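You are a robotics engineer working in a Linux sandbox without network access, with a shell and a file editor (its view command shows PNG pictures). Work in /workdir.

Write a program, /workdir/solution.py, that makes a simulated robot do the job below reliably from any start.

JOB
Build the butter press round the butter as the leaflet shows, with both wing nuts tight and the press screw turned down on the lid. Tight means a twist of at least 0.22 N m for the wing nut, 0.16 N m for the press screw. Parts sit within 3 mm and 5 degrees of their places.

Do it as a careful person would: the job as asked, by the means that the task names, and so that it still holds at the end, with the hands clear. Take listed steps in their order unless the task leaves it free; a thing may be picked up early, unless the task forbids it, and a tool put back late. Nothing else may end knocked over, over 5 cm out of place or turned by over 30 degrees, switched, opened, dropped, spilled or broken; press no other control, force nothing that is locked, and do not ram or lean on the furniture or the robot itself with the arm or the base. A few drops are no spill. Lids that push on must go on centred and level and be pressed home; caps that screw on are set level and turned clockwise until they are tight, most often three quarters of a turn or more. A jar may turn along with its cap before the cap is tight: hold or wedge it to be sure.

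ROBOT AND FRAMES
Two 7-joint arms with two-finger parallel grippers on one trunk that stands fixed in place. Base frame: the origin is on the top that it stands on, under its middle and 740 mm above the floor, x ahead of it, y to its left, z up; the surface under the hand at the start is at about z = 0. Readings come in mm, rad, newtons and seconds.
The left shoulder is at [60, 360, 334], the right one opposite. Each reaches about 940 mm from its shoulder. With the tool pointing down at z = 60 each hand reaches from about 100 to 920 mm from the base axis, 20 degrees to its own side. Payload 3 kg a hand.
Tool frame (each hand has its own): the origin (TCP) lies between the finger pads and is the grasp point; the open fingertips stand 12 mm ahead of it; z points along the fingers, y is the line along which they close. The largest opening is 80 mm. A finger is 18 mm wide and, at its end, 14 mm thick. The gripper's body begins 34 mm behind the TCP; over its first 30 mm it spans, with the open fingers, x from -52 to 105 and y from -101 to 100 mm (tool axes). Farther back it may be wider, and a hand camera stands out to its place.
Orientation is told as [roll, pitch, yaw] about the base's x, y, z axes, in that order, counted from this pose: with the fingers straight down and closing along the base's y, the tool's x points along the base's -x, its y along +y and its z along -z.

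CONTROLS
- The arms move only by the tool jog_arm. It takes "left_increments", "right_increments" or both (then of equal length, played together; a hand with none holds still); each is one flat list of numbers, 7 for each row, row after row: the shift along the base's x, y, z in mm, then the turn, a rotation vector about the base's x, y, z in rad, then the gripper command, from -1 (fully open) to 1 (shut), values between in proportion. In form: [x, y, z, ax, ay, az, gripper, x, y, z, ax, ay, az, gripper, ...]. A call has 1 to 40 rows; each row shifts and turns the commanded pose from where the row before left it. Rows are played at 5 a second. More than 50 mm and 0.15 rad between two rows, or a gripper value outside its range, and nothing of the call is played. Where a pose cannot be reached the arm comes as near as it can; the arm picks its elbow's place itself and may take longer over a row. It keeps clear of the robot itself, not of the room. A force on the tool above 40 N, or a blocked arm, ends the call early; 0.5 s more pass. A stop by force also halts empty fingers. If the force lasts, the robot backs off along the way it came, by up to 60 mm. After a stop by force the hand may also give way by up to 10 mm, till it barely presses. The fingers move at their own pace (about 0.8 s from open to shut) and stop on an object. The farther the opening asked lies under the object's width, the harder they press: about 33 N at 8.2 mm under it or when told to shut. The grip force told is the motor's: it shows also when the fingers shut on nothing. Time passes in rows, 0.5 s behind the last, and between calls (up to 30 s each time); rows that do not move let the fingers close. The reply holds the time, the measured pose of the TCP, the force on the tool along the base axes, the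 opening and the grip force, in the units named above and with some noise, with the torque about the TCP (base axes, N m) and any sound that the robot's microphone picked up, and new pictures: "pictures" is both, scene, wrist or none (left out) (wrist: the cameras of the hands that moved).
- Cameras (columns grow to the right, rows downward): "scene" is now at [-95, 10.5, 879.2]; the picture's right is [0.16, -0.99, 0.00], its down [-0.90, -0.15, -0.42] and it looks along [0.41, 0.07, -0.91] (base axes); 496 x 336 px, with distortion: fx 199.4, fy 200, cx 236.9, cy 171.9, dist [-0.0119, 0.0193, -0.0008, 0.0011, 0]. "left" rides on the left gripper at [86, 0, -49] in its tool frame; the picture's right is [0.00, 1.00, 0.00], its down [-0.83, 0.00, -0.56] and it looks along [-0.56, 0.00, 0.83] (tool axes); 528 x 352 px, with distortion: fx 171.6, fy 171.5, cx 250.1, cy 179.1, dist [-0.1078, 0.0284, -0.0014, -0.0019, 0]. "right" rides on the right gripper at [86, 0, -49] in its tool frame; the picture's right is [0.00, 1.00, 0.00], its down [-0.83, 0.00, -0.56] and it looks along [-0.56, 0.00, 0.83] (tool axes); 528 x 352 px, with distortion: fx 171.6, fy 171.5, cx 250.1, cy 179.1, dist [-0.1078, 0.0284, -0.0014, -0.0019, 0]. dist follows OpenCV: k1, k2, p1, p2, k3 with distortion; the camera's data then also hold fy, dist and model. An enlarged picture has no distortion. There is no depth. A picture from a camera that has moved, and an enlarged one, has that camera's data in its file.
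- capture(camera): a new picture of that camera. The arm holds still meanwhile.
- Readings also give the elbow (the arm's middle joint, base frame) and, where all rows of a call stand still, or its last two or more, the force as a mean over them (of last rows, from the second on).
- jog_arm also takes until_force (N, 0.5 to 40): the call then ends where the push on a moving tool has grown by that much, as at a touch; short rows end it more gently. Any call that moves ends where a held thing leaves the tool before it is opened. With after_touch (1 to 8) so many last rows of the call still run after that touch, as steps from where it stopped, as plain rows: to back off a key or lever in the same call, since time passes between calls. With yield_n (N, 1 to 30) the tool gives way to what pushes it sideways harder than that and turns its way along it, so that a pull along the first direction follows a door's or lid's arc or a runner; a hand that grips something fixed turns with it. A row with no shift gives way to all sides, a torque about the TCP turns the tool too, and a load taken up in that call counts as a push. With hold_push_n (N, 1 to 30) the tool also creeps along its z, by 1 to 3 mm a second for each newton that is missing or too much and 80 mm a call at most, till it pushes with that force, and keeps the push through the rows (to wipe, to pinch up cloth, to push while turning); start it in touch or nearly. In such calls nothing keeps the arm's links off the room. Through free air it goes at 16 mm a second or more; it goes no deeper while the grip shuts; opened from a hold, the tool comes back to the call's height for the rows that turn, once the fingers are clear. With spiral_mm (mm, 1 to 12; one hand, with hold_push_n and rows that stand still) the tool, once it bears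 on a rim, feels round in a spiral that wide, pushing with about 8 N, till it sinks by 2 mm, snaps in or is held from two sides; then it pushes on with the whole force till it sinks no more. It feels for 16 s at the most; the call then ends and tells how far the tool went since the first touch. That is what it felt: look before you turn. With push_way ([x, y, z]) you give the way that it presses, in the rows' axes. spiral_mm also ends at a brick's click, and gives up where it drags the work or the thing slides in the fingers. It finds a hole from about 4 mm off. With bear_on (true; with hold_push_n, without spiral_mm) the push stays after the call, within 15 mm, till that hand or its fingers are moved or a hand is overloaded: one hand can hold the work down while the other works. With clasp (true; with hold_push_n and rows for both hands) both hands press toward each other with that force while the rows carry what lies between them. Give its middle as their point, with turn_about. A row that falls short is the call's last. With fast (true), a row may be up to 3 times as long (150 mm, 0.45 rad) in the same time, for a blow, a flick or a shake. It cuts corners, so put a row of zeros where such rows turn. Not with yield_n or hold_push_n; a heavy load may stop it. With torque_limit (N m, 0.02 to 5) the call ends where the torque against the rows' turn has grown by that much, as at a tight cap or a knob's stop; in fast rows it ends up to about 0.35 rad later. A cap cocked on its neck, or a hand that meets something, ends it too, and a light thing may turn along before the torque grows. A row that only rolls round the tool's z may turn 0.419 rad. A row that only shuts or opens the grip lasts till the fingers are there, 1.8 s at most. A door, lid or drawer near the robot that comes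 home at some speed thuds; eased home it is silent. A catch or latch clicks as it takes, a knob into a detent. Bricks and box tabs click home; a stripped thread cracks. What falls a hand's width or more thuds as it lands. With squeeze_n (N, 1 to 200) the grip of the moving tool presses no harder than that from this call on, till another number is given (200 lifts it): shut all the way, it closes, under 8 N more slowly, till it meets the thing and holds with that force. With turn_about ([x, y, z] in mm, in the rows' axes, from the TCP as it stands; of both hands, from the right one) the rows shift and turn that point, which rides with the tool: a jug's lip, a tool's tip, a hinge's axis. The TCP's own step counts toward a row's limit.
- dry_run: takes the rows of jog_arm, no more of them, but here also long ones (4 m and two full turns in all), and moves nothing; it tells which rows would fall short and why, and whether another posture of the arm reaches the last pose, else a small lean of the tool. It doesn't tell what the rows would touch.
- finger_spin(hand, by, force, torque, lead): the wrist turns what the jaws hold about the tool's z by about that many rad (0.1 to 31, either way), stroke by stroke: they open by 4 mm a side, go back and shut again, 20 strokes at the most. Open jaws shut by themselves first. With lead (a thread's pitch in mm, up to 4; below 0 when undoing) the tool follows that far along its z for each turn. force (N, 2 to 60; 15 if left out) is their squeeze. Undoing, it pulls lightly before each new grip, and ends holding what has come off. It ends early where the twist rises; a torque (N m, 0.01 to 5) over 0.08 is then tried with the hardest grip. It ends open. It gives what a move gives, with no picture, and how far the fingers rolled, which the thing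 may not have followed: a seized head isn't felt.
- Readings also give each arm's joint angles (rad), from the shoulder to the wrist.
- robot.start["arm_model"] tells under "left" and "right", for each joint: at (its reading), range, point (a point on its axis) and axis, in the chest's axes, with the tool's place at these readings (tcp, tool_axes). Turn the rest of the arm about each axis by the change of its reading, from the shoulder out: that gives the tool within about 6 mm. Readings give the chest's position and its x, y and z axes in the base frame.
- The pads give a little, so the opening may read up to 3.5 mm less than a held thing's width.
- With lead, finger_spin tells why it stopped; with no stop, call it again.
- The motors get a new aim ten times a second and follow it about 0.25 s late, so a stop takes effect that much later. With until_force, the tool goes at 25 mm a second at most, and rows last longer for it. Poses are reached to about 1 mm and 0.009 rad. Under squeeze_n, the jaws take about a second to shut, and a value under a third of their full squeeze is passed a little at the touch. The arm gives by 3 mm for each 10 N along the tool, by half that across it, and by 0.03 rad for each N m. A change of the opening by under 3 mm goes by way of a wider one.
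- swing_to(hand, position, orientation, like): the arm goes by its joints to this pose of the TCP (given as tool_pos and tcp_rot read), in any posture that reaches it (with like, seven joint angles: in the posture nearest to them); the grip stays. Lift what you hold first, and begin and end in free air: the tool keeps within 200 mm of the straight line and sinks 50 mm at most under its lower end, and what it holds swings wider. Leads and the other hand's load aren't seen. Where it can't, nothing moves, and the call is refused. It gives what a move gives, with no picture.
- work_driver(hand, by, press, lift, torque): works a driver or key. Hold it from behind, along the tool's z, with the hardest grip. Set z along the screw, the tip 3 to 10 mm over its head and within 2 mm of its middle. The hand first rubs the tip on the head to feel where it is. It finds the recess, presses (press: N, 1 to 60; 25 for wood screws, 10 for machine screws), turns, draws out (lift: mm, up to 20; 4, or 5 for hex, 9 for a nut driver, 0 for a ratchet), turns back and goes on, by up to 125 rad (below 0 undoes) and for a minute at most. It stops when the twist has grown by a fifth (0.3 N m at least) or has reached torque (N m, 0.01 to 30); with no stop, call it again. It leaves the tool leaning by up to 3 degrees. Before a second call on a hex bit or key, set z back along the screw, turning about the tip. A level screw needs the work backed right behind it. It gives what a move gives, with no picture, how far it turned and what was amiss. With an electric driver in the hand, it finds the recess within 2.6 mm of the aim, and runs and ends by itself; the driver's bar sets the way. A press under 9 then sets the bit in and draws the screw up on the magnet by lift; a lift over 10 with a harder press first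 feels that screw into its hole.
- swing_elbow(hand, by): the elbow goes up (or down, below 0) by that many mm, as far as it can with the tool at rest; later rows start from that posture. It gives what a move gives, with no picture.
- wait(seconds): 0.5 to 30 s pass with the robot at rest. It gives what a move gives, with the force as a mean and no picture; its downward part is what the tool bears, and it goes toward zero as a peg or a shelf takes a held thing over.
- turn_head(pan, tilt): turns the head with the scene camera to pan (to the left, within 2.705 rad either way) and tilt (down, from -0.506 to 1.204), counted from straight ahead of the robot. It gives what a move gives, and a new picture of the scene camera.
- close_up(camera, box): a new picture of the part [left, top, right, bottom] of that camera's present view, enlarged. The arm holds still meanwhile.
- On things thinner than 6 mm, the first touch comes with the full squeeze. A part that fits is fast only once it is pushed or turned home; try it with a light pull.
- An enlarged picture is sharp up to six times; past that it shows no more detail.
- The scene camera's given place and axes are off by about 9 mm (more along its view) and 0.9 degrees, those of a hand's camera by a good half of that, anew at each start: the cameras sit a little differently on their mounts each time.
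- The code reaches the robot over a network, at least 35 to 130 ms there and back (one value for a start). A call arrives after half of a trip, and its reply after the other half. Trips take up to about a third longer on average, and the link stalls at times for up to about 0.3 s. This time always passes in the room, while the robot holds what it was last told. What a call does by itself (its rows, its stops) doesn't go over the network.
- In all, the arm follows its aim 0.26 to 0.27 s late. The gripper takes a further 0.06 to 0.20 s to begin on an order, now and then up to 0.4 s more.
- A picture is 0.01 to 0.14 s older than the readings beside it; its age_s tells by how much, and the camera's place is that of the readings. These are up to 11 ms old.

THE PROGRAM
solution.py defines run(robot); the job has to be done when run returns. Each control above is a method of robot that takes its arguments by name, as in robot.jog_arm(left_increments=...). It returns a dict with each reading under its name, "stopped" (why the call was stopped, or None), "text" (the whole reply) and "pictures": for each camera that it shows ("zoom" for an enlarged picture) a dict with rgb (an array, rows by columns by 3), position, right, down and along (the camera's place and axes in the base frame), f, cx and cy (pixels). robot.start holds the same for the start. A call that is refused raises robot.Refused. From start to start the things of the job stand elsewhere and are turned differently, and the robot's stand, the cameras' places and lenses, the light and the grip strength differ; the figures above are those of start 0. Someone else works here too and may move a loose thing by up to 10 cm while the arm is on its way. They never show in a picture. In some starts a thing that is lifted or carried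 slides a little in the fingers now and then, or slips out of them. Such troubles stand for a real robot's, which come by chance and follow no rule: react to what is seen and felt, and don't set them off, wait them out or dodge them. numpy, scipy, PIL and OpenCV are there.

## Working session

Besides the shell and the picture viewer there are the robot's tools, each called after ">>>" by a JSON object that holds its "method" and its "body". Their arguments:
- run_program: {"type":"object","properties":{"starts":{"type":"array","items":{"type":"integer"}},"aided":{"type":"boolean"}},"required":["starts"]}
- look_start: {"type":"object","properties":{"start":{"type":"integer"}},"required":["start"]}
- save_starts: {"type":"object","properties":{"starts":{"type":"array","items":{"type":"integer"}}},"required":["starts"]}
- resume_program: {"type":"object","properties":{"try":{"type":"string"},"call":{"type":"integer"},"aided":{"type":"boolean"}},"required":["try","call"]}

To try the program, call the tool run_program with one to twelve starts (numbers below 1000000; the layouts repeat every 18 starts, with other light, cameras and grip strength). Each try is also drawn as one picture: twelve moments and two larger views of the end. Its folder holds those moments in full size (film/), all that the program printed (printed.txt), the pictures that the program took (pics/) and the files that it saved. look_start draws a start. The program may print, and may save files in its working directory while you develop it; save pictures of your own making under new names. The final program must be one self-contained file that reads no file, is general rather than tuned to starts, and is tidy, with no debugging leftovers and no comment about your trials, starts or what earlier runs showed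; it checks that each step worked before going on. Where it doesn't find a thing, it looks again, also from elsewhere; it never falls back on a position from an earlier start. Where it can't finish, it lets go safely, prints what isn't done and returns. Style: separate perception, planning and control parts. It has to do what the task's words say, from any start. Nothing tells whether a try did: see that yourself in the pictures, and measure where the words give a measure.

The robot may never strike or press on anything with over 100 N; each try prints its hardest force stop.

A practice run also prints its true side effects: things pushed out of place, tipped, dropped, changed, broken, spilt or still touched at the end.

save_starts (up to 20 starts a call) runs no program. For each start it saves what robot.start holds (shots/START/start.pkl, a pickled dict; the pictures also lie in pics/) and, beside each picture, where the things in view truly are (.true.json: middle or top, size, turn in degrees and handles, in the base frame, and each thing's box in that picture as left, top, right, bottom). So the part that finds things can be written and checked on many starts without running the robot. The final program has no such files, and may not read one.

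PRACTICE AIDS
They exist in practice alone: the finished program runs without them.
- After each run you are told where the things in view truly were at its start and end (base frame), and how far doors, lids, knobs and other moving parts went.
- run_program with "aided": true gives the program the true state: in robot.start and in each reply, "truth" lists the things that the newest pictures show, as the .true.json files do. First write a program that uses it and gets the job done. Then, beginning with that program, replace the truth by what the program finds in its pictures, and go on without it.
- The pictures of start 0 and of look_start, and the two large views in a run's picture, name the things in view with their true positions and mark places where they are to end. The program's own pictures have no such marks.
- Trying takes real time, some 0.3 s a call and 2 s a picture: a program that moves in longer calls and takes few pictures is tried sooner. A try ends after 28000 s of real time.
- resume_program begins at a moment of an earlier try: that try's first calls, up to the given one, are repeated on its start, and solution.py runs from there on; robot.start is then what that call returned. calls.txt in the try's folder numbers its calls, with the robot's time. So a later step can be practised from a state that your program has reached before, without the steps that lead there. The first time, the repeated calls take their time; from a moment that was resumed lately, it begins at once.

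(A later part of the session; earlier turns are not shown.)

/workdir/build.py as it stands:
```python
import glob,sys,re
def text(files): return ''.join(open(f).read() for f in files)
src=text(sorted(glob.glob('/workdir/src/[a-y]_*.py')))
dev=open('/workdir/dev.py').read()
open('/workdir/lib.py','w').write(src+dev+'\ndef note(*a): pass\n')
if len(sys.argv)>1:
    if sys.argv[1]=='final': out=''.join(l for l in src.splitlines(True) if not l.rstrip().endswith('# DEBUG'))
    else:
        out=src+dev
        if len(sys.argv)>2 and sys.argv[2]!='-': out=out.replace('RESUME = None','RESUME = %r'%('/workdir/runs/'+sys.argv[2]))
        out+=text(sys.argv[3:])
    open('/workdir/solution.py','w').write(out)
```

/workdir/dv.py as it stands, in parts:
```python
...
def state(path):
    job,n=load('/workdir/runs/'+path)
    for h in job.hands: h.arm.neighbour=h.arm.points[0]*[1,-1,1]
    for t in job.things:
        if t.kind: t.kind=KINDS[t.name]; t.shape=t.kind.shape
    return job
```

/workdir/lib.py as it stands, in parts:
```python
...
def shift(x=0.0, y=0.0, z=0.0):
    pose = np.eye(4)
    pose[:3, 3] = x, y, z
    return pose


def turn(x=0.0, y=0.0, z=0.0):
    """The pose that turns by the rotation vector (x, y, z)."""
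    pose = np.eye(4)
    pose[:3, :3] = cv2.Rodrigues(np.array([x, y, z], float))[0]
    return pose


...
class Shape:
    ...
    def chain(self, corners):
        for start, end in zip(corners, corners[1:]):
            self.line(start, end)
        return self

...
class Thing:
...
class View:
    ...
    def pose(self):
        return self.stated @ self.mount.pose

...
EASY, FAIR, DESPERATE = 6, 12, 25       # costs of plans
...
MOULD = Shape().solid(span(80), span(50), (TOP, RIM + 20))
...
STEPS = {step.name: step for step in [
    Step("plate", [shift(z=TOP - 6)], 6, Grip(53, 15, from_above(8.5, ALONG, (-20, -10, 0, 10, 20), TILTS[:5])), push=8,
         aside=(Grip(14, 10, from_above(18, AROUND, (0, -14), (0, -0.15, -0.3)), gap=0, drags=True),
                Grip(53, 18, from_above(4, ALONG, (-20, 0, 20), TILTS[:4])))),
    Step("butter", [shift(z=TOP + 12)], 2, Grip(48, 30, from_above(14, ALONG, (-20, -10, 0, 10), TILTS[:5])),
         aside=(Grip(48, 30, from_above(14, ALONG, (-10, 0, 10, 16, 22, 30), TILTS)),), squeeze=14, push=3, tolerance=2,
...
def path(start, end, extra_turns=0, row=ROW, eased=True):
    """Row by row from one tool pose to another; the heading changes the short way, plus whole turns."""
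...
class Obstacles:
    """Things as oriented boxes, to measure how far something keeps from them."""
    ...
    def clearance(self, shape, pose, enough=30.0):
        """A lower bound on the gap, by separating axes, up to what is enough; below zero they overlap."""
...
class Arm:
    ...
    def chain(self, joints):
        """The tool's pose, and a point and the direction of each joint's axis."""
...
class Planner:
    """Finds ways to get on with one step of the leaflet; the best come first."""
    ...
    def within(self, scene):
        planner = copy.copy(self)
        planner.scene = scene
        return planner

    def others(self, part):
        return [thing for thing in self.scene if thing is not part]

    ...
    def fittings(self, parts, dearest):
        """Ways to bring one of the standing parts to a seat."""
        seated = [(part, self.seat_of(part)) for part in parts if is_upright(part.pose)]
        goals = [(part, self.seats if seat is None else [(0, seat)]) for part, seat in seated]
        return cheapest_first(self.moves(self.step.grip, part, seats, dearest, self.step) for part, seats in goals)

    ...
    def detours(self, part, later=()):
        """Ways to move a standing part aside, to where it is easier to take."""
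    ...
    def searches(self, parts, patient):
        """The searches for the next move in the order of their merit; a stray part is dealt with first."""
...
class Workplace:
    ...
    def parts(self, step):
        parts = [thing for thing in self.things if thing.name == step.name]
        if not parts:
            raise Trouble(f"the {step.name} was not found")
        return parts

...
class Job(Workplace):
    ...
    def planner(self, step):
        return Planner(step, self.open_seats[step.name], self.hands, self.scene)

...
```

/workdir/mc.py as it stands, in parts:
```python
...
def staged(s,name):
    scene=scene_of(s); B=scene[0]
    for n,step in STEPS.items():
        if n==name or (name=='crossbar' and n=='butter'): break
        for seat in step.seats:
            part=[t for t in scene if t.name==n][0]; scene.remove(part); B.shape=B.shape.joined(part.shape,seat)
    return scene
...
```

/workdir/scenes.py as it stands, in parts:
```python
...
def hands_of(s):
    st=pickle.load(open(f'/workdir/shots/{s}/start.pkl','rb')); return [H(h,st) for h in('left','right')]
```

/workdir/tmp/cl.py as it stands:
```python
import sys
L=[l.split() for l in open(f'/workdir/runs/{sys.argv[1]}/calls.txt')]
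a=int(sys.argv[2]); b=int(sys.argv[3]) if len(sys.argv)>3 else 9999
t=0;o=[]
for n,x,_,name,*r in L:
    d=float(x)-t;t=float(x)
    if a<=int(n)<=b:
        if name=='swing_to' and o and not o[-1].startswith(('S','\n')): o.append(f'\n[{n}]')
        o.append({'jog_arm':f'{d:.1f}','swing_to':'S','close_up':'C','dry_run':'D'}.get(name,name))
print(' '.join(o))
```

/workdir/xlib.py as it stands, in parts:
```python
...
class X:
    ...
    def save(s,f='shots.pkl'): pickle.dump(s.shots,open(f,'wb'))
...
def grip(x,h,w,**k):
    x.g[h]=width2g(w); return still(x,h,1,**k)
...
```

```bash
cd /workdir && for s in 358 360 350; do echo == $s; python tmp/cl.py 054_start$s 37 | cut -c1-200; done; ls runs/054_start351/pics | grep png | tr '\n' ' '; cat vv.py; ./lg 051_start333 30 135 150 | grep -i "plan\|trouble\|drag"
```

```text
== 358
C 
[38] S S S S S D 4.2 C 1.6 2.1 5.2 0.8 1.2 1.0 1.4 C 4.6 
[55] S D 3.6 C 1.6 1.4 1.7 1.4 5.0 C 1.2 2.0 1.1 1.5 1.5 1.2 C 4.2 
[73] S S S S S D 2.8 C 1.6 2.5 1.0 1.0 3.3 
[86] S S S S S 1.8 C 
[93] S 0.8 C 
[96] S S S S 1.2 C 
[102] S 0.7 C 
[105] S 0.8 C 
[108] S 0.8 C 
[111] S D 2.8 C 1.6 2.0 1.0 3.4 1.3 1.0 1.2 1.4 C 5.2 
[125] S D 3.4 C 1.3 2.2 1.6 2.0 8.6 1.0 C 1.2 2.0 1.7 2.0 1.2 C 2.9 
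[143] S D 2.4 C 1.6 1.7 1.1 1.6 5.8 C 
[153] S S C 1.7 3.4 1.8 1.4 1.0 1.2 1.6 1.2 C C 
[166] S S 2.8 
[169] S D 2.4 C 1.7 1.6 1.0 1.6 8.4 C 
[179] S S C 1.8 3.4 1.9 1.3 1.0 1.7 1.0 1.8 3.5 C C 1.8 3.7 1.8 1.5 1.0 1.0 1.6 1.2 C C 
[203] S S 2.6 
[206] S D 2.4 C 1.3 1.8 1.0 1.8 5.0 C 
[216] S S C 1.6 2.0 5.1 1.2 1.8 1.2 C C 
[227] S S 2.4 
[230] S D 2.4 C 1.3 1.8 1.2 1.8 8.6 3.0 C 
[241] S S C 1.6 2.0 5.0 1.0 1.6 1.8 1.2 C C 2.9 
[254] S S S D 2.7 C 1.6 1.1 1.3 1.3 5.4 C 
[266] S S 1.4 C 1.6 2.0 2.8 1.2 1.4 1.2 C C 2.7 
[279] S S S S D 3.2 C 1.6 1.3 1.2 1.5 4.4 C 
[292] S S 1.4 C 1.7 2.0 2.8 1.2 1.4 1.2 C C 3.2 
[305] S S S S D 2.8 C 1.4 1.8 1.2 1.8 6.2 C 1.3 2.0 1.5 1.0 1.8 1.2 C 2.7 
[326] S S S S S D 2.8 C 1.6 1.5 1.3 1.5 4.8 C 
[340] S S 1.4 C 1.8 2.0 2.9 1.0 1.6 1.2 C C 
[352] S S 2.4 
[355] S D 3.4 C 1.3 2.0 1.2 1.8 5.0 C 1.1 2.1 1.0 1.2 1.0 1.3 2.8 1.6 2.6 1.2 2.8 1.2 2.6 1.4 2.9 1.2 2.6 1.4 2.8 1.2 2.7 1.2 2.8 1.2 2.6 1.2 2.8 1.2 2.6 1.2 2.8 1.6 2.6 1.2 2.8 1.2 2.6 1.4 7.0 1.2 2.
[446] S S S S S D 3.8 C 2.2 2.0 1.2 1.8 5.2 1.0 1.8 1.0 1.8 1.2 C 2.6 
[466] S D 2.2 C 1.3 2.0 1.0 1.8 2.2 C 1.2 2.2 2.8 1.6 2.6 1.2 2.8 1.2 2.6 1.2 2.8 1.2 2.6 1.4 2.8 1.2 2.6 1.4 2.8 1.2 2.6 1.8 2.8 1.2 2.6 1.4 2.8 1.6 2.6 1.2 2.8 1.2 2.6 1.4 2.8 1.2 2.6 1.4 7.0 1.6 2.
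[555] S D 2.5 C 1.4 1.8 1.7 1.8 8.6 4.8 C 1.2 2.0 2.0 2.8 1.8 2.6 1.7 2.9 1.4 2.6 1.5 2.8 1.5 2.5 1.6 2.9 1.0 2.5 1.8 2.8 1.4 2.6 1.2 2.9 1.0 2.6 1.9 2.9 1.4 2.6 1.0 7.1 1.2 1.2 1.2 1.2 1.2 1.2 1.0 1.
[609] S S S
== 360
S S S S S D 4.0 C 1.7 2.1 3.5 0.9 1.3 1.0 1.5 C 4.4 
[54] S D 
[56] S D 3.4 C 1.6 1.5 1.5 1.5 5.4 C 1.3 2.1 1.1 1.7 1.0 1.6 1.4 1.2 C 
[75] S S C 1.9 2.0 1.3 1.2 1.5 1.3 C 3.9 
[86] S S S S D 2.9 C 1.7 2.2 0.9 0.8 2.4 1.3 1.2 1.5 C 3.6 1.0 2.7 
[105] S S S S S 2.0 C 
[112] S 0.9 C 
[115] S S S S 1.3 C 
[121] S 0.9 C 
[124] S 0.8 C 
[127] S 1.7 0.8 C 4.0 
[132] S D 2.9 C 1.6 2.2 1.8 4.2 1.5 1.2 1.1 1.4 C 5.1 
[146] S D 3.5 C 1.4 2.2 1.7 2.0 7.9 C 1.2 2.0 1.1 2.0 1.3 C 2.7 
[163] S D 2.5 C 1.8 1.7 1.1 1.6 5.7 C 
[173] S S C 1.8 3.4 1.9 1.4 1.1 1.0 1.7 1.2 C C 
[186] S S 2.8 
[189] S D 2.4 C 1.7 1.7 1.3 1.6 8.7 2.8 C 
[200] S S C 1.9 3.7 1.8 1.7 1.0 1.3 1.6 1.3 C C 
[213] S S 2.7 
[216] S D 2.4 C 1.3 1.9 1.2 1.9 4.4 C 
[226] S S C 1.7 2.1 5.1 1.0 1.3 1.8 1.3 C C 
[238] S S 2.7 
[241] S D 2.4 C 1.4 1.8 1.1 1.9 8.7 1.2 C 
[252] S S C 1.7 2.1 5.1 1.3 1.8 1.4 C C 2.9 
[264] S S S D 2.7 C 1.6 1.5 1.2 1.5 4.4 C 
[276] S S 1.5 C 1.7 2.1 2.7 1.2 1.5 1.2 C C 2.6 
[289] S S S S D 3.2 C 1.6 1.2 1.1 1.4 5.9 C 
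[302] S S 1.5 C 1.7 2.1 2.8 1.3 1.5 1.2 C C 2.5 
[315] S S S D 2.9 C 1.5 1.8 1.3 1.8 8.7 1.8 C 1.2 2.1 1.7 1.2 1.9 1.3 C 2.6 
[336] S D 2.9 C 1.6 1.6 1.3 1.6 4.1 C 
[346] S S 1.5 C 1.9 2.1 3.1 1.2 1.7 1.3 C C 2.5 
[359] S S S S D 3.1 C 1.4 2.3 1.2 1.9 4.4 C 1.2 2.4 2.8 1.7 2.7 1.4 2.9 1.2 2.7 1.5 2.8 1.7 2.7 1.4 2.9 1.7 2.6 1.5 2.8 1.3 2.6 1.5 2.9 1.6 2.7 1.5 2.8 1.7 2.6 1.3 2.8 1.3 2.6 1.3 3.0 1.2 2.6 1.5 2.9 
[449] S S S S S D 3.9 C 1.4 1.9 1.8 1.8 5.3 1.0 1.8 1.1 1.8 1.3 C 2.6 
[469] S D 2.1 C 1.4 2.1 1.0 1.9 2.8 C 1.3 2.1 1.1 1.8 2.9 1.8 2.7 1.5 2.8 1.7 2.6 1.3 2.8 1.3 2.7 1.5 2.9 1.2 2.7 1.6 2.9 1.6 2.7 1.3 2.9 1.2 2.7 1.3 2.8 1.3 2.6 1.5 2.9 1.2 2.6 1.5 2.8 1.3 2.6 1.3 7.
[559] S D 2.4 C 1.4 1.9 1.7 1.9 5.8 C 1.3 2.1 2.0 2.8 1.1 2.6 1.6 2.8 1.5 2.7 1.5 2.8 1.5 2.7 1.7 2.9 1.1 2.6 2.0 2.8 1.1 2.6 1.8 2.9 1.4 2.7 2.5 7.1 2.2 2.6 1.8 6.6 1.2 1.3 1.3 1.3 1.0 1.9 1.2 C 2.1 
[610] S S S
== 350
C 
[38] S S S S S D 3.9 1.0 C 1.6 1.1 1.4 1.8 1.4 8.6 2.4 C 1.2 2.0 1.3 1.0 1.4 1.0 1.2 C 4.1 
[64] S D 2.8 C 1.6 1.9 1.2 2.2 2.4 1.2 1.0 2.1 C 6.0 
[78] S D 2.8 C 1.6 1.6 1.5 1.6 6.6 1.0 1.8 1.2 1.6 1.0 1.2 C 6.8 
[95] S S S S S D 2.8 C 1.5 2.2 1.6 2.0 8.7 8.6 C 1.1 2.0 1.0 2.0 1.2 C 2.7 
[117] S S D 2.4 C 1.8 1.6 1.1 1.6 6.0 C 
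[128] S S 1.2 C 1.8 3.6 1.8 1.4 1.0 1.7 1.0 1.8 3.6 1.0 C C 2.0 3.3 1.9 1.5 1.0 1.5 1.6 1.2 C C 
[154] S S 2.6 
[157] S D 2.4 C 1.7 1.6 1.2 1.6 8.6 3.0 C 
[168] S S C 1.7 3.4 1.8 1.6 1.2 1.6 1.2 C C 2.7 
[181] S S S D 2.4 C 1.3 1.8 1.2 1.8 5.2 C 
[193] S S 2.2 C 1.7 2.0 5.1 1.0 1.8 1.2 C C 
[205] S S 2.2 
[208] S D 2.4 C 1.4 1.8 1.2 1.9 5.0 C 
[218] S S C 1.6 2.0 5.1 1.0 1.8 1.2 C C 
[229] S S 2.2 
[232] S D 2.6 C 1.5 1.4 1.2 1.4 3.8 C 
[242] S S C 1.6 2.0 2.9 1.5 1.4 1.2 C C 
[253] S S 2.2 
[256] S D 3.4 C 1.6 1.2 1.2 1.4 5.0 1.0 C 
[267] S S C 1.7 2.0 2.7 1.4 1.4 1.0 1.2 C C 
[279] S S 2.2 
[282] S D 3.0 C 1.4 1.8 1.2 1.8 5.4 C 1.2 2.0 1.7 1.0 1.7 1.3 C 2.6 
[300] S D 4.0 C 1.6 1.6 1.2 1.6 4.2 C 
[310] S S C 1.7 2.1 2.9 1.2 1.6 1.2 C C 2.4 
[322] S S S S D 2.5 1.0 1.6 2.2 1.0 
[332] S S S S S S 2.0 C 
[340] S 1.6 C 
[343] S S S S 2.0 C 
[349] S D 3.3 1.0 1.0 2.8 1.0 
[356] S S S S S S 1.5 C 
[364] S 0.8 C 
[367] S S S S 1.2 C 
[373] S S S S 0.8 C 
[379] S 0.8 C 
[382] S 0.8 C 
[385] S D 4.0 C 1.3 1.8 1.7 1.8 5.3 1.0 1.8 1.0 1.8 1.2 1.0 C 2.3 
[402] S S S S S S D 1.8 C 1.3 2.0 1.2 1.8 2.8 C 1.2 1.9 1.0 1.2 2.8 1.6 2.6 1.4 2.8 1.4 2.6 1.4 2.8 1.7 2.6 1.4 2.8 1.2 2.6 1.4 2.8 1.6 2.6 1.4 2.8 1.2 2.6 1.2 2.9 1.7 2.6 1.4 2.8 1.2 2.6 1.4 2.8 1.6 
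[498] S S S S D 3.4 C 1.3 2.0 1.0 1.8 5.2 1.0 1.7 1.2 1.8 1.2 C 2.3 1.0 
[518] S S S S S S D 1.8 C 1.4 2.0 1.0 1.8 2.0 C 1.3 1.8 1.0 1.5 2.8 1.6 2.6 1.2 2.8 1.7 2.6 1.4 2.8 1.2 2.7 1.4 2.8 1.2 2.6 1.2 2.8 1.6 2.6 1.2 2.8 1.8 2.6 1.5 2.8 1.2 2.6 1.4 2.8 1.2 2.6 1.6 2.8 1.6 
[613] S S S S S D 2.3 C 1.3 1.8 1.8 1.8 5.6 C 1.2 2.0 2.0 2.8 1.4 2.7 1.8 2.8 1.4 2.6 1.7 2.8 1.4 2.6 1.8 2.8 1.4 2.6 1.7 2.8 1.4 2.7 1.7 2.8 1.4 2.6 1.7 2.8 1.0 2.6 1.8 6.5 1.2 1.2 1.2 1.2 1.2 1.2 1.
[670] S S S
000_left.png 000_right.png 000_scene.png 009_zoom.png 012_zoom.png 015_zoom.png 025_zoom.png 028_zoom.png 031_zoom.png 035_zoom.png 039_zoom.png 047_zoom.png 058_zoom.png 066_zoom.png 074_zoom.png 080_zoom.png 091_zoom.png 102_zoom.png 111_zoom.png 118_zoom.png 124_zoom.png 140_zoom.png 143_zoom.png 150_zoom.png 154_zoom.png 157_zoom.png 160_zoom.png 165_zoom.png 172_zoom.png 175_zoom.png 184_zoom.png 185_zoom.png 193_zoom.png 201_zoom.png 204_zoom.png 214_zoom.png 215_zoom.png 223_zoom.png 229_zoom.png 233_zoom.png 241_zoom.png 242_zoom.png 250_zoom.png 256_zoom.png 260_zoom.png 268_zoom.png 269_zoom.png 278_zoom.png 284_zoom.png 289_zoom.png 296_zoom.png 297_zoom.png 305_zoom.png 311_zoom.png 314_zoom.png 322_zoom.png 323_zoom.png 330_zoom.png 337_zoom.png 344_zoom.png 354_zoom.png 360_zoom.png 364_zoom.png 372_zoom.png 373_zoom.png 380_zoom.png 386_zoom.png 467_zoom.png 472_zoom.png 479_zoom.png 559_zoom.png 567_zoom.png 574_zoom.png 618_zoom.png from dv import *
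import sys,glob
def views_of(run):
    d=sorted(glob.glob(f'/workdir/runs/{run}*'))[0]; shots,views=load(d+'/views.pkl')
    for s in shots.values():
        if s['pic']['rgb'].ndim<3: s['pic']['rgb']=cv2.imdecode(s['pic']['rgb'],1)[...,::-1]
    return shots,views
def mk(shots,n,mount=None):
    s=shots[n]; m=Thing('m',None,s['mount'] if mount is None else mount)
    return View(s['pic'],m,[Thing('f',visible_hand(s['width']),s['pose'])])
if __name__=='__main__':
    shots,views=views_of(sys.argv[1]); ims=[]
    for a in sys.argv[2:]:
        n=int(a.rstrip('r')); rec=[v for v in views if v[1]==n]
        v=mk(shots,n,rec[-1][4] if rec else None)
        if a.endswith('r') or not rec: ims.append(cv2.resize(np.ascontiguousarray(((shots[n]['pic']['rgb'][...,::-1]/255.)**.7*255).astype(np.uint8)),None,fx=1.5,fy=1.5,interpolation=cv2.INTER_CUBIC)); continue
        scene=rec[-1][2]; th=[t for t in scene if any(np.allclose(t.pose,x.pose) for x in rec[-1][3])]
        v.image=(v.image/255)**.7*255
        ims.append(draw(v,th,scene,1.5))
    mont(ims,'tmp/a.png',2 if len(ims)>1 else 1)
  42   90.8 plan plate right fit 8.4 [20.0 0 20.5] 0 0.38 [329.0 63.3] 
  65  134.4 plan crossbar left carry 15.2 [-75.0 0 22.5] 0.25 0.23 [196.0 180.0] 
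  81  166.0 plan butter left fit 4.6 [10.0 0 28.9] 0.45 0.03 [328.5 62.8] 
  99  199.6 plan side left fit -0.68 [0 0 76.5] 0 0.48 [294.1 59.8] 
```

```bash
cd /workdir && ./py - <<'EOF'
from PIL import Image, ImageDraw
P='/workdir/runs/054_start351/pics/%03d_zoom.png'
W=Image.new('RGB',(528*3,352*3))
for i,n in enumerate([28,66,74,102,111,118,124,140,150]):
    im=Image.open(P%n).convert('RGB').resize((528,352)); ImageDraw.Draw(im).text((4,4),str(n),fill='yellow'); W.paste(im,(i%3*528,i//3*352))
W.save('/workdir/tmp/a.png')
EOF
```

```text
(no output)
```

View /workdir/tmp/a.png

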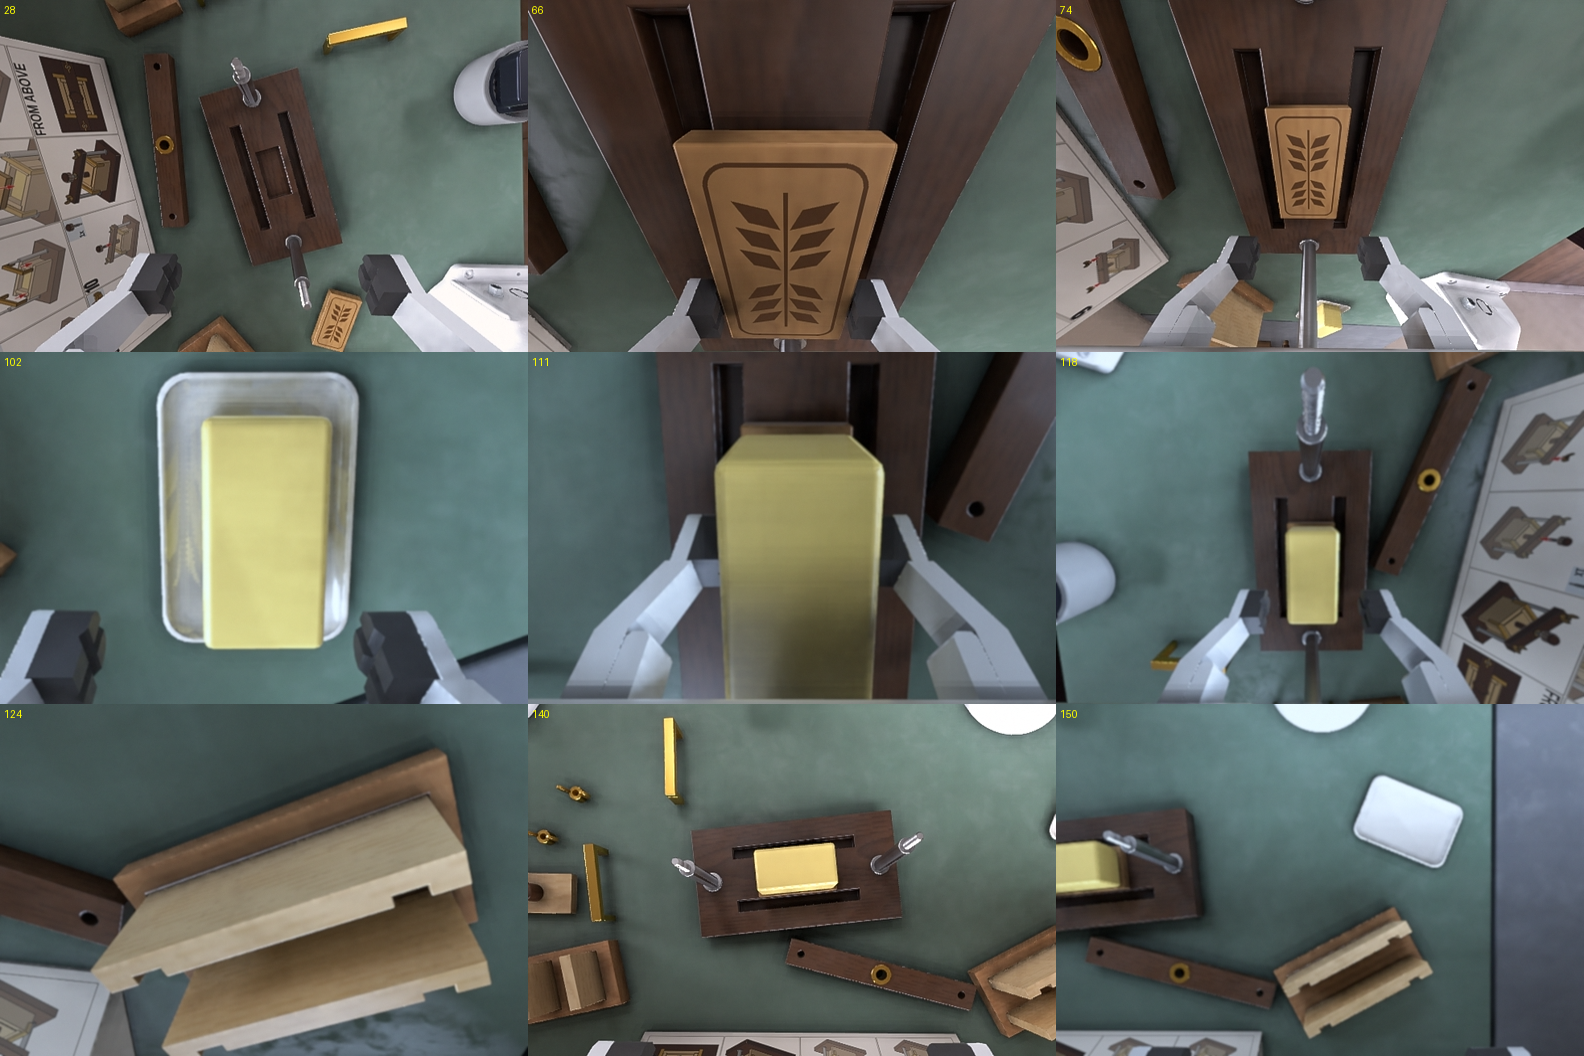

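```bash
cd /workdir && ./py - <<'EOF'
from PIL import Image, ImageDraw
import glob,os
W=Image.new('RGB',(400*4,267*4)); 
for r,(s,lo) in enumerate([(358,7),(360,8)]):
    fs=sorted(glob.glob(f'/workdir/runs/054_start{s}/pics/*_zoom.png'))
    print(s,[os.path.basename(f)[:3] for f in fs[:30]])
    pick={358:[6,14,15,16,19,20,21,22],360:[6,16,17,18,19,22,23,24]}[s]
    for i,k in enumerate(pick):
        im=Image.open(fs[k]).convert('RGB').resize((400,267)); ImageDraw.Draw(im).text((4,4),f'{s} {os.path.basename(fs[k])[:3]}',fill='yellow'); W.paste(im,(i%4*400,(2*r+i//4)*267))
W.save('/workdir/tmp/a.png')
EOF
cat allplan; cat m9.py; for d in runs/051_start*; do echo $d $(grep "plan crossbar" $d/log.txt | cut -c12-60 | awk '{print $3,$4,$5,$6}' | tr '\n' '|'); done
```

```text
358 ['009', '011', '015', '027', '030', '033', '038', '041', '049', '060', '070', '076', '084', '092', '103', '118', '121', '128', '132', '135', '138', '143', '153', '159', '167', '173', '179', '185', '189', '199']
360 ['009', '012', '015', '026', '029', '032', '037', '040', '048', '059', '069', '078', '085', '096', '100', '108', '118', '128', '140', '143', '150', '154', '157', '162', '168', '178', '183', '190', '197', '203']
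#!/bin/bash
cd /workdir; python build.py; export OMP_NUM_THREADS=1
a=("$@"); [ $# = 0 ] && a=($(seq 0 17)); h=$(( (${#a[@]}+1)/2 ))
(timeout 570 python t2.py ${a[@]:0:$h} > tmp/o1.txt 2>&1 & timeout 570 python t2.py ${a[@]:$h} > tmp/o2.txt 2>&1; wait); cat tmp/o1.txt tmp/o2.txt | sed 's/\. / /g; s/\.\]/]/g; s/\[ /[/g; s/ tilt0.00//; s/ sk0.00//; s/ off0//; s/ n[0-9]* / /; s/ w[0-9]* / /' | awk '/^start/{printf "\n%s:",$2;next}{printf " |%s",$0}' | sed 's/  */ /g'
from mc import *
import glob,re
# the crossbar moved after the mould is built
rng=np.random.default_rng(int(sys.argv[1])); tally={}; t00=time.time()
states=[]
for d in sorted(glob.glob('runs/051_*')+glob.glob('runs/046_*')):
    log=open(d+'/log.txt').read().splitlines(); v=[l for l in log if ' verify ' in l and '<lid' in l]
    if v: states.append(d[5:]+'/state%s.pkl'%v[-1].split()[0])
while time.time()-t00<45:
    st=states[rng.integers(len(states))]
    try: job=state(st)
    except FileNotFoundError: continue
    part=[t for t in job.things if t.name=='crossbar'][0]; scene=job.scene
    for _ in range(30):
        a,d=rng.uniform(0,6.283),rng.uniform(50,100); p=shift(d*np.cos(a),d*np.sin(a))@part.pose@turn(z=rng.normal(0,.05))
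        if Obstacles([t for t in scene if t is not part]).clearance(part.shape,p)>3: break
    else: continue
    part.pose=p; step=STEPS['crossbar']; P=Planner(step,list(step.seats),job.hands,scene); k,pl=-1,None
    for i,S in enumerate(P.searches([part],True)):
        pl=next(iter(S),None)
        if pl: k=i; break
    key=(k,bool(pl and pl.bent),bool(pl and pl.grip.firm)); tally[key]=tally.get(key,0)+1
    if k not in(0,1,2): print(st,p[:2,3],round(np.degrees(heading(p))),'press',job.press.pose[:2,3],'leaf',min(t.pose[0,3] for t in scene if t.name=='leaflet' and abs(t.pose[1,3])<300).round(),k,flush=True)
print(tally)
runs/051_start330 left drag 0.26 [0.00|right carry 4.6 [0.00|right fit 0.24 [0.00|left fit 5.6 [-15.0|
runs/051_start331 left drag 11.9 [0.00|left fit 3.6 [15.0|
runs/051_start332 right carry 12.0 [60.0|right fit 0.37 [0.00|
runs/051_start333 left carry 15.2 [-75.0|right fit 0.66 [0.00|
runs/051_start334 left drag 4.6 [0.00|right fit 3.2 [0.00|
runs/051_start335 left drag 0.92 [0.00|left fit 1.96 [15.0|left drag 2.61 [-19.3|
runs/051_start336 left fit 0.65 [0.00|
runs/051_start337 left drag 1.56 [0.00|left fit 5.2 [-45.0|
runs/051_start338 right drag 0.56 [0.00|right drag 14.6 [0.00|right carry 10.6 [0.00|right fit -0.89 [0.00|right fit -0.43 [0.00|left fit 0.83 [0.00|
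runs/051_start339 left fit 1.02 [0.00|
runs/051_start340 left drag 5.7 [0.00|left fit 1.85 [0.00|
runs/051_start341
```

View /workdir/tmp/a.png

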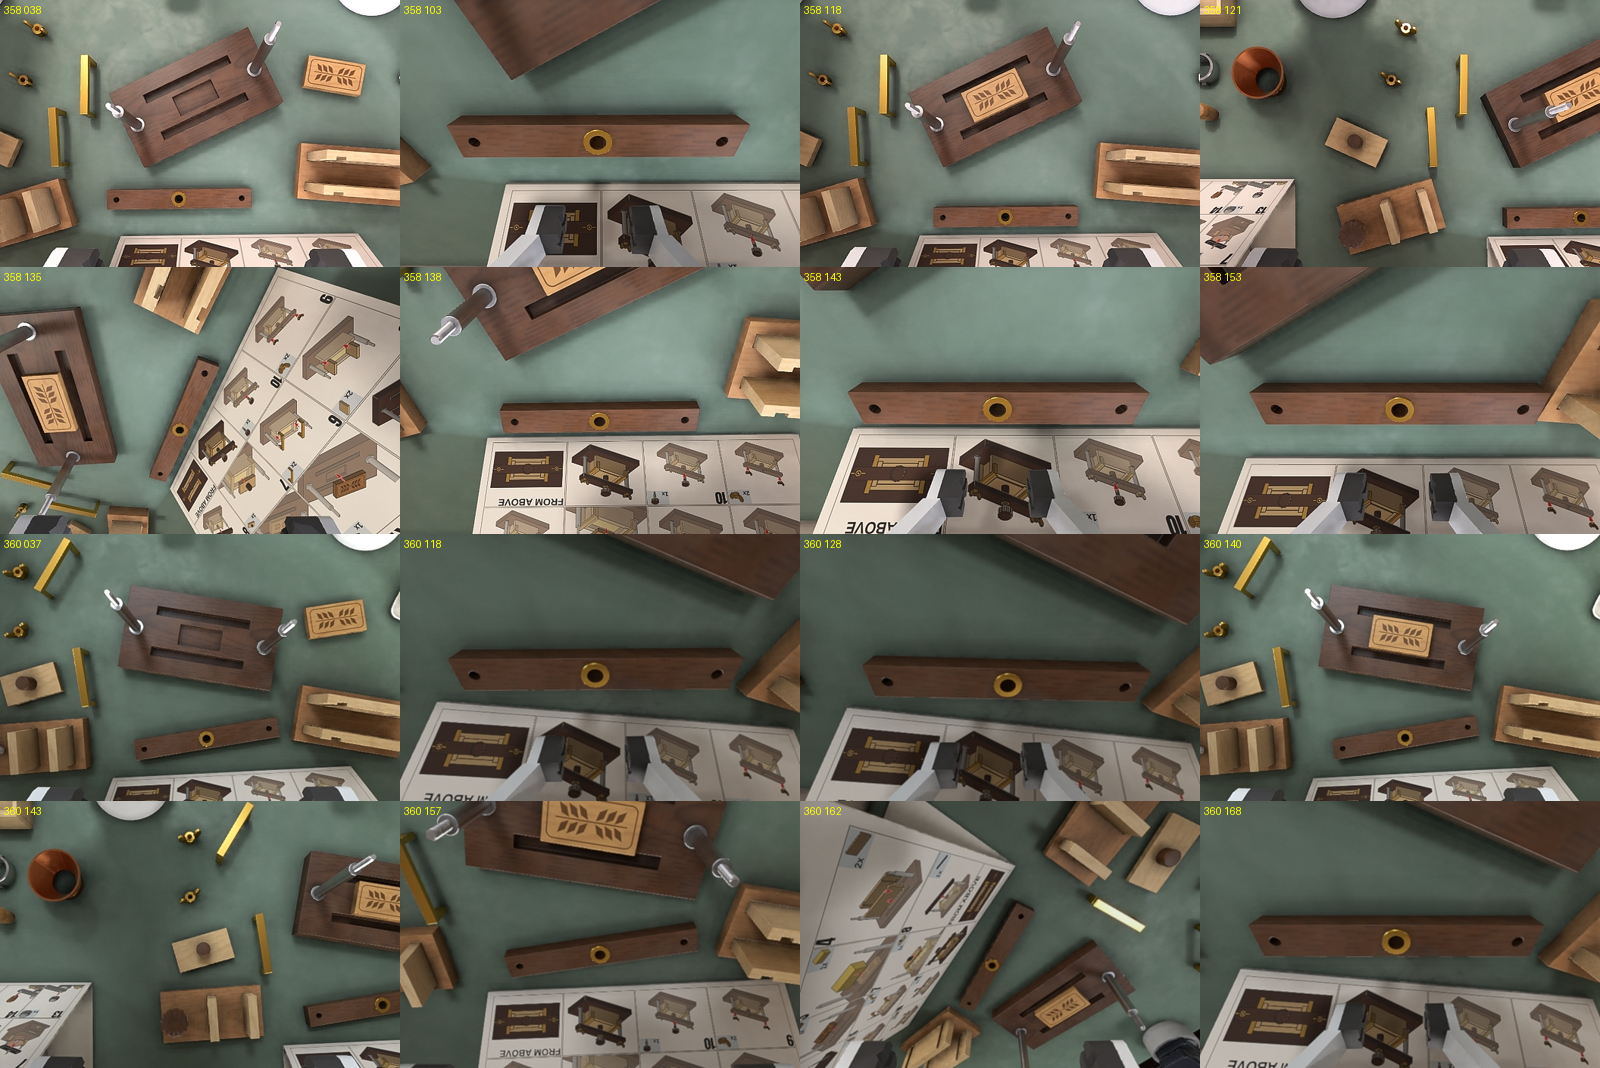

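```bash
cd /workdir && sed -n '/^def crowding/,/^def pinching/p' src/d_planning.py | head -110; cat mc.py | head -30; ls runs/051_start333/state*; grep -h " verify " runs/051_start333/log.txt | cut -c1-90 | head -3
```

```text
def crowding(tool, opening, obstacles):
    """What it costs that the hand comes near other things in this pose."""
    body = obstacles.clearance(HAND_BODY, tool)
    fingers = obstacles.clearance(finger_shape(opening), tool) if body > 2.5 else 0
    return np.inf if fingers < 0.3 else (max(13 - body, 0) / 4) ** 2 + max(2.5 - fingers, 0) ** 2 / 2


def plan_route(plan, obstacles):
    """The whole way of a plan from the ready pose to the part's goal, or None."""
    arm, grip, pick, place = plan.hand.arm, plan.grip, plan.pick, plan.goal @ plan.grasp
    route = arm.descent(pick, grip.backed(pick))
    if route.room < 0 or not is_clear(route.poses[::-2], [(hand_shape(grip.opening), shift())], obstacles, gap=-0.5):
        return None
    if grip.drags:
        gap = min(obstacles.clearance(plan.part.shape, plan.part.pose), 2) - 0.1
        plan.bent = grip.gap > 0 and not is_clear(plan.pull(pick, place)[::-2], plan.loads, obstacles, gap)
        pull = plan.pull(pick, place)
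        whole = is_clear(pull[::-2], plan.loads, obstacles, gap) and arm.follow(route, pull)
    else:
        arrival = arm.descent(place, raised(place, plan.hover))
        if arrival.room >= 0 and grip.slants:
            arrival = arm.through(arrival, [grip.backed(place)])
        elif arrival.room >= 0 and plan.step and plan.step.thread:
            arrival = arm.follow(arrival, stroke(place, plan.goal[:3, 3], -np.pi - 0.3, row=0.4))
        if arrival.room < 0 or not is_clear([grip.backed(place)], plan.loads[:1], obstacles, gap=2):
            return None
        lifted = arm.through(route, [raised(pick, grip.depth)])
        across = arm.transit(lifted, raised(place, plan.hover), plan.loads, obstacles)
        plan.crossing = across and across.poses[len(lifted.poses) - 1:]
        whole = across and arm.through(across, [place])
    if not whole or whole.room < 0:
        return None
    forearms = [arm.forearm(route.joints), arm.forearm(whole.joints)]
    return whole if is_clear(forearms, [(FOREARM, shift())], Obstacles(obstacles.kit), gap=4) else None


def pinching_grips(part):
from scenes import *
import sys
np.set_printoptions(precision=0,suppress=True,linewidth=200)
def staged(s,name):
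    scene=scene_of(s); B=scene[0]
    for n,step in STEPS.items():
        if n==name or (name=='crossbar' and n=='butter'): break
        for seat in step.seats:
            part=[t for t in scene if t.name==n][0]; scene.remove(part); B.shape=B.shape.joined(part.shape,seat)
    return scene
FOOT=Thing('foot',Shape().solid((-100,132),(270,450),(0,60)).solid((-100,132),(-450,-270),(0,60)))
def cases(name,count,seed):
    rng=np.random.default_rng(seed)
    while count:
        s=int(rng.integers(18)); scene=staged(s,name); parts=[t for t in scene if t.name==name]; part=parts[rng.integers(len(parts))]
        for _ in range(20):
            a,d=rng.uniform(0,6.283),rng.uniform(50,100); p=shift(d*np.cos(a),d*np.sin(a))@part.pose@turn(z=rng.normal(0,.1+.3*(name=='nut')))
            if Obstacles([t for t in scene if t is not part]+[FOOT]).clearance(part.shape,p)>3 and apply(p,part.shape.corners())[:,0].min()>20: break
        else: continue
        part.pose=p; count-=1
        yield s,scene,part
def attempt(s,scene,part):
    hands=hands_of(s); step=STEPS[part.name]; t0=time.time(); P=Planner(step,list(step.seats),hands,scene)
    for k,S in enumerate(P.searches([part],True)):
        p=next(iter(S),None)
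        if p: return k,p,time.time()-t0
    return -1,None,time.time()-t0
if __name__=='__main__':
    name,count,seed=sys.argv[1],int(sys.argv[2]),int(sys.argv[3]); tally={}
    for s,scene,part in cases(name,count,seed):
runs/051_start333/state132.pkl
runs/051_start333/state159.pkl
runs/051_start333/state183.pkl
runs/051_start333/state208.pkl
runs/051_start333/state234.pkl
runs/051_start333/state258.pkl
runs/051_start333/state278.pkl
runs/051_start333/state300.pkl
runs/051_start333/state36.pkl
runs/051_start333/state394.pkl
runs/051_start333/state486.pkl
runs/051_start333/state78.pkl
runs/051_start333/state96.pkl
  57  114.1 verify 0.75 [-0.49 -0.10 1.51] v57 <plate [328.0 62.6 23.5] 95.8 err [0.01 -1.
  96  195.1 verify 0.81 [0.54 1.14 2.22] v96 <butter [329.0 64.5 42.2] 95.6 err [0.00 0.44
 132  252.6 verify 0.78 [-0.24 -0.77 0.28] v131 v132 <side [293.7 59.6 18.3] -84.4 err [-0
```

```bash
cd /workdir && cat > m11.py <<'EOF'
from mc import *
job=state('051_start333/state96.pkl')
bar=[t for t in job.things if t.name=='crossbar'][0]
print([(t.name,t.pose[:3,3].round()) for t in job.things if t.pose[1,3]>150])
for x,y,a in (458,172,77),(458,176,77),(462,180,77),(455,180,75):
    bar.pose=shift(x,y)@turn(z=np.radians(a)); step=STEPS['side']; P=job.planner(step); parts=job.parts(step)
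    for i,S in enumerate(P.searches(parts,True)):
        p=next(iter(S),None)
        if p: break
    print(x,y,a,'search',i,p and (round(p.cost,1),p.hand.side,p.part.pose[:3,3]),[round(Obstacles([bar]).clearance(t.shape,t.pose),1) for t in job.things if t is not bar and t.pose[1,3]>300])
# the crossbar's first move in every layout
for s in range(18):
    scene=staged(s,'crossbar'); hands=hands_of(s); step=STEPS['crossbar']; P=Planner(step,list(step.seats),hands,scene); bar=[t for t in scene if t.name=='crossbar'][0]
    later=[Thing('mould',MOULD,scene[0].pose)]
    if next(P.within(scene+later).fittings([bar],EASY),None): print(s,'stays'); continue
    p=next(itertools.chain(P.detours(bar,later),P.detours(bar)),None)
    print(s,p and (p.hand.side,'drag' if p.grip.drags else 'carry',round(p.cost,1),(p.goal-bar.pose)[:2,3],p.bent,round(Obstacles(P.others(bar)).clearance(bar.shape,p.goal))),flush=True)
EOF
python build.py; OMP_NUM_THREADS=1 timeout 300 ./py m11.py
```

```text
[('crossbar', array([196., 180.,   0.])), ('rack', array([458., 397.,  -0.])), ('side', array([481., 410.,   8.])), ('side', array([436., 385.,   8.])), ('dish', array([256., 477.,  -0.]))]
458 172 77 search 0 (np.float64(-0.7), 'left', array([481., 410.,   8.])) [2.9, 30.0, 15.2, 30.0]
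458 176 77 search 0 (np.float64(-0.7), 'left', array([481., 410.,   8.])) [-0.6, 30.0, 11.6, 30.0]
462 180 77 search 0 (np.float64(-0.7), 'left', array([481., 410.,   8.])) [-2.2, 30.0, 10.0, 30.0]
455 180 75 search 0 (np.float64(-0.7), 'left', array([481., 410.,   8.])) [-3.1, 30.0, 9.2, 30.0]
0 ('left', 'drag', np.float64(3.5), array([-18., -63.]), False, 18)
1 ('left', 'drag', np.float64(0.2), array([-45.,  18.]), False, 30)
2 stays
3 ('left', 'drag', np.float64(0.3), array([-54.,   9.]), False, 28)
4 ('right', 'carry', np.float64(12.4), array([-153.,  220.]), False, 23)
5 ('left', 'drag', np.float64(0.7), array([-63., 108.]), False, 26)
6 ('left', 'drag', np.float64(6.9), array([ 27., 198.]), False, 6)
7 ('left', 'drag', np.float64(10.3), array([-18., 108.]), False, 5)
8 ('right', 'carry', np.float64(12.4), array([-328.,   86.]), False, 30)
9 ('right', 'drag', np.float64(7.9), array([-18., 180.]), False, 4)
10 ('left', 'drag', np.float64(0.3), array([-27.,   9.]), False, 30)
11 ('left', 'drag', np.float64(1.5), array([-18.,  36.]), False, 12)
12 stays
13 ('left', 'drag', np.float64(3.0), array([-36.,  -9.]), False, 21)
14 ('right', 'drag', np.float64(2.9), array([-54., 198.]), False, 13)
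15 stays
16 ('left', 'drag', np.float64(6.0), array([-18.,  72.]), False, 7)
17 ('left', 'carry', np.float64(5.9), array([-198., -218.]), False, 25)
```

>>> {"method": "save_starts", "body": {"starts": [351]}}

```text
shots/351: start.pkl, pics/000_scene.true.json, pics/000_right.true.json, pics/000_left.true.json
```

```bash
cd /workdir && cat runs/054_start351/pics/035_zoom.json; echo; sed -n '/^class View/,/def /p' src/c_perception.py | head -20; sed -n '/^class View/,/^def /p' src/c_perception.py | sed -n 1,40p; sed -n '/^class PlanView/,/^def /p' src/c_perception.py
```

```text
{"position": [398.7, 60.2, 439.7], "right": [-0.0021, 1.0, -0.0056], "down": [1.0, 0.0022, 0.0035], "along": [0.0035, -0.0056, -1.0], "f": 318.7, "cx": 260.1, "cy": 222.5, "age_s": 0.032}
class View:
    """An undistorted picture; mount corrects the camera's stated pose."""

    def __init__(self, picture, mount, fingers=()):
class View:
    """An undistorted picture; mount corrects the camera's stated pose."""

    def __init__(self, picture, mount, fingers=()):
        self.image = cv2.GaussianBlur(picture["rgb"].astype(np.float32), (0, 0), 0.8)
        self.focal = picture["f"]
        self.middle = np.array([picture["cx"], picture["cy"]]) - 0.5
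        self.stated = shift(*picture["position"])
        axes = np.array([picture["right"], picture["down"], picture["along"]]).T
        self.stated[:3, :3] = Rotation.from_matrix(axes).as_matrix()
        self.mount, self.fingers = mount, list(fingers)

    @property
    def pose(self):
        return self.stated @ self.mount.pose

    @property
    def eye(self):
        return self.pose[:3, 3]

    def project(self, points):
        local = apply(inverse(self.pose), points)
        return local[..., :2] / local[..., 2:].clip(min=1) * self.focal + self.middle

    def shows(self, points, scene=(), border=4):
        """Which points lie in the picture with nothing in front of them."""
        pixels = self.project(points)
        shown = ((pixels > border) & (pixels < np.array(self.image.shape[1::-1]) - 1 - border)).all(1)
        for things, shrink in (scene, 0.2), (self.fingers, -1.5):
            for thing in things:
                local = inverse(thing.pose)
                shown[shown] = ~thing.shape.blocks(apply(local, self.eye), apply(local, points[shown]), shrink)
        return shown

    def cover(self, things, margin):
        """A mask of the pixels that the things cover."""
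        mask = np.zeros(self.image.shape[:2], np.float32)
        for thing in things:
            for low, high in thing.shape.hull_boxes():
                pixels = self.project(apply(thing.pose, list(itertools.product(*zip(low - margin, high + margin)))))
class PlanView:
    """A view redrawn as seen from straight above, one map for each height, to search things in."""

    CELL, DIRECTIONS = 2.0, 12
    REGION = (0, 740), (-620, 700)

    def __init__(self, view):
        self.view, self.likeness, self.maps = view, functools.cache(view.likeness), {}
        cells = np.stack(np.meshgrid(*(np.arange(*ends, 10.0) for ends in self.REGION), [0.0]), -1).reshape(-1, 3)
        cells = cells[view.shows(cells), :2]
        axes = [np.arange(low, high, self.CELL) for low, high in zip(cells.min(0) - 10, cells.max(0) + 10)]
        self.grid = np.stack(np.meshgrid(*axes, indexing="ij"), -1)
        self.free = None
        self.claim([])

    def claim(self, things, margin=-1.5):
        """Leaves only those pixels free that neither the fingers nor these things cover."""
        self.free = np.pad(1 - self.view.cover(things + self.view.fingers, margin)[2:-2, 2:-2], 2)

    def redraw(self, image, height):
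        return sample(image, self.view.project(np.dstack([self.grid, np.full(self.grid.shape[:2], height)])))

    def colour_map(self, colour, height):
        return self.redraw(self.likeness(colour) * self.free, height)

    def edge_maps(self, height):
        """For each direction, how surely an edge that runs that way passes through each cell."""
        if height not in self.maps:
            image = self.redraw(np.log(self.view.image + 20), height)
            x, y = (cv2.Sobel(image, cv2.CV_32F, *order) / 8 for order in ((0, 1), (1, 0)))
            xx, xy, yy = (x * x).sum(2), (x * y).sum(2), (y * y).sum(2)
            ways = np.linspace(0, 2 * np.pi, self.DIRECTIONS, endpoint=False, dtype=np.float32)[:, None, None]
            along = (xx + yy) / 2 + (xx - yy) / 2 * np.cos(ways) + xy * np.sin(ways)
            self.maps[height] = (xx + yy - along) / (xx + yy + 5 * along + 0.04 ** 2)
        return self.maps[height]

    def gather(self, maps, layers, cells, points):
        """For each cell the mean over points, counted from that cell, each read from its layer of maps."""
        strides = [maps.shape[2], 1]
        offsets = layers * maps[0].size + np.round(points[:, :2] / self.CELL).astype(int) @ strides
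        return maps.take(offsets[:, None] + cells @ strides, mode="clip").mean(0)

    def guesses(self, kind, count):
        """The likeliest poses of a standing thing of this kind, by its upper edges and its colours."""
        shape = kind.shape
        upper = (np.abs(shape.tangents[:, 2]) < 0.8) & ~shape.blocks(1e5 * UP, shape.points)
        upper &= shape.points[:, 2] > min(height for *_, height in kind.patches) - 3
        chosen = np.flatnonzero(upper)[::max(1, upper.sum() // 50)]
        points, slants = shape.points[chosen], np.arctan2(shape.tangents[chosen, 1], shape.tangents[chosen, 0])
        heights, levels = np.unique(kind.foot + 2 * np.round(points[:, 2] / 2), return_inverse=True)
        edges = np.concatenate([self.edge_maps(height) for height in heights])
        tints = np.array([self.colour_map(colour, kind.foot + height) for colour, *_, height in kind.patches])
        spots = np.array([(x, y, k) for k, (_, xs, ys, _) in enumerate(kind.patches) for x in xs for y in ys])
        window = max(int(np.ptp(shape.corners()[:, :2], axis=0).min() / self.CELL), 15)
        cells = np.argwhere(cv2.blur(tints.max(0), (window, window)) > 0.04)
        best, best_yaw = np.zeros((2, *self.grid.shape[:2]), np.float32)
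        steps = int(kind.period * np.hypot(*points[:, :2].T).max() / 3.5) + 1
        for yaw in np.linspace(0, min(kind.period, np.pi), steps, endpoint=False):
            tint = self.gather(tints, spots[:, 2], cells, apply(turn(z=yaw), spots))
            likely = cells[tint > 0.15]
            ways = np.round((slants + yaw) / np.pi * self.DIRECTIONS).astype(int) % self.DIRECTIONS
            score = self.gather(edges, levels * self.DIRECTIONS + ways, likely, apply(turn(z=yaw), points))
            score *= tint[tint > 0.15] ** 0.4
            better = score > best[tuple(likely.T)]
            best[tuple(likely[better].T)], best_yaw[tuple(likely[better].T)] = score[better], yaw
        peaks = map(tuple, np.argwhere((best == cv2.dilate(best, np.ones((7, 7)))) & (best > 0.2)))
        peaks = sorted(peaks, key=lambda cell: -best[cell])[:count]
        return [shift(*self.grid[cell], kind.foot) @ turn(z=best_yaw[cell]) for cell in peaks]

    def tint(self, thing):
        """How well the thing's spots have their colours, from 0 to 1."""
        values = []
        for colour, xs, ys, height in thing.kind.patches:
            pixels = self.view.project(apply(thing.pose, list(itertools.product(xs, ys, [height]))))
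            values.append(np.mean(sample(self.likeness(colour), pixels) * sample(self.free, pixels)))
        return float(np.prod(values) ** (1 / len(values)))

    def outlines(self, mask, least):
        """The table points of each patch of a mask that has at least so many square mm."""
        mask = cv2.morphologyEx(mask.astype(np.uint8), cv2.MORPH_OPEN, np.ones((2, 2)))
        count, labels = cv2.connectedComponents(mask)
        patches = (self.grid[labels == label] for label in range(1, count))
        return [patch for patch in patches if len(patch) * self.CELL ** 2 > least]

    def leaflets(self):
        """The white sheets that lean away from the robot and out of the picture, found by their lower edges."""
        found = []
        for patch in self.outlines(self.colour_map(WHITE, 0) > 0.25, 2000):
            ys, first = np.unique(patch[:, 1], return_index=True)
            xs = patch[first, 0]
            slants = np.linspace(-0.4, 0.4, 81)
            gaps = xs - slants[:, None] * ys
            fronts = np.percentile(gaps, 25, axis=1)
            on_edge = np.abs(gaps - fronts[:, None]) < 3
            k = on_edge.sum(1).argmax()
            low, high = ys[on_edge[k]][[0, -1]]
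            at_border = ~self.view.shows(np.c_[patch + [10, 0], np.zeros(len(patch))])
            if on_edge[k].sum() * self.CELL > 130 and xs.min() > 300 and at_border.sum() > 150:
                middle = (low + high) / 2
                pose = shift(fronts[k] + slants[k] * middle - 1, middle) @ turn(z=-slants[k]) @ turn(y=LEAFLET_LEAN)
                found.append(Thing("leaflet", Shape().solid((0, 60), span((high - low) / 2 + 2), (0, 300)), pose))
        return found

    def clutter(self, known):
        """Whatever is neither mat nor a known thing, as boxes to keep clear of."""
        self.claim(known, margin=8)
        redness, _, brightness = self.view.colours[0].transpose(2, 0, 1)
        foreign = redness + 0.15 * brightness.clip(-0.3, 0.5) > 0.14
        found = []
        for patch in self.outlines(self.redraw(foreign * self.free, 0) > 0.5, 500):
            middle, size, degrees = cv2.minAreaRect(patch.astype(np.float32))
            shape = Shape().solid(span(size[0] / 2), span(size[1] / 2), (0, CLUTTER_HEIGHT))
            found.append(Thing("clutter", shape, shift(*middle) @ turn(z=np.radians(degrees))))
        return found


def best_fit(views, thing, scene, play, starts, pivot=shift()):
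```

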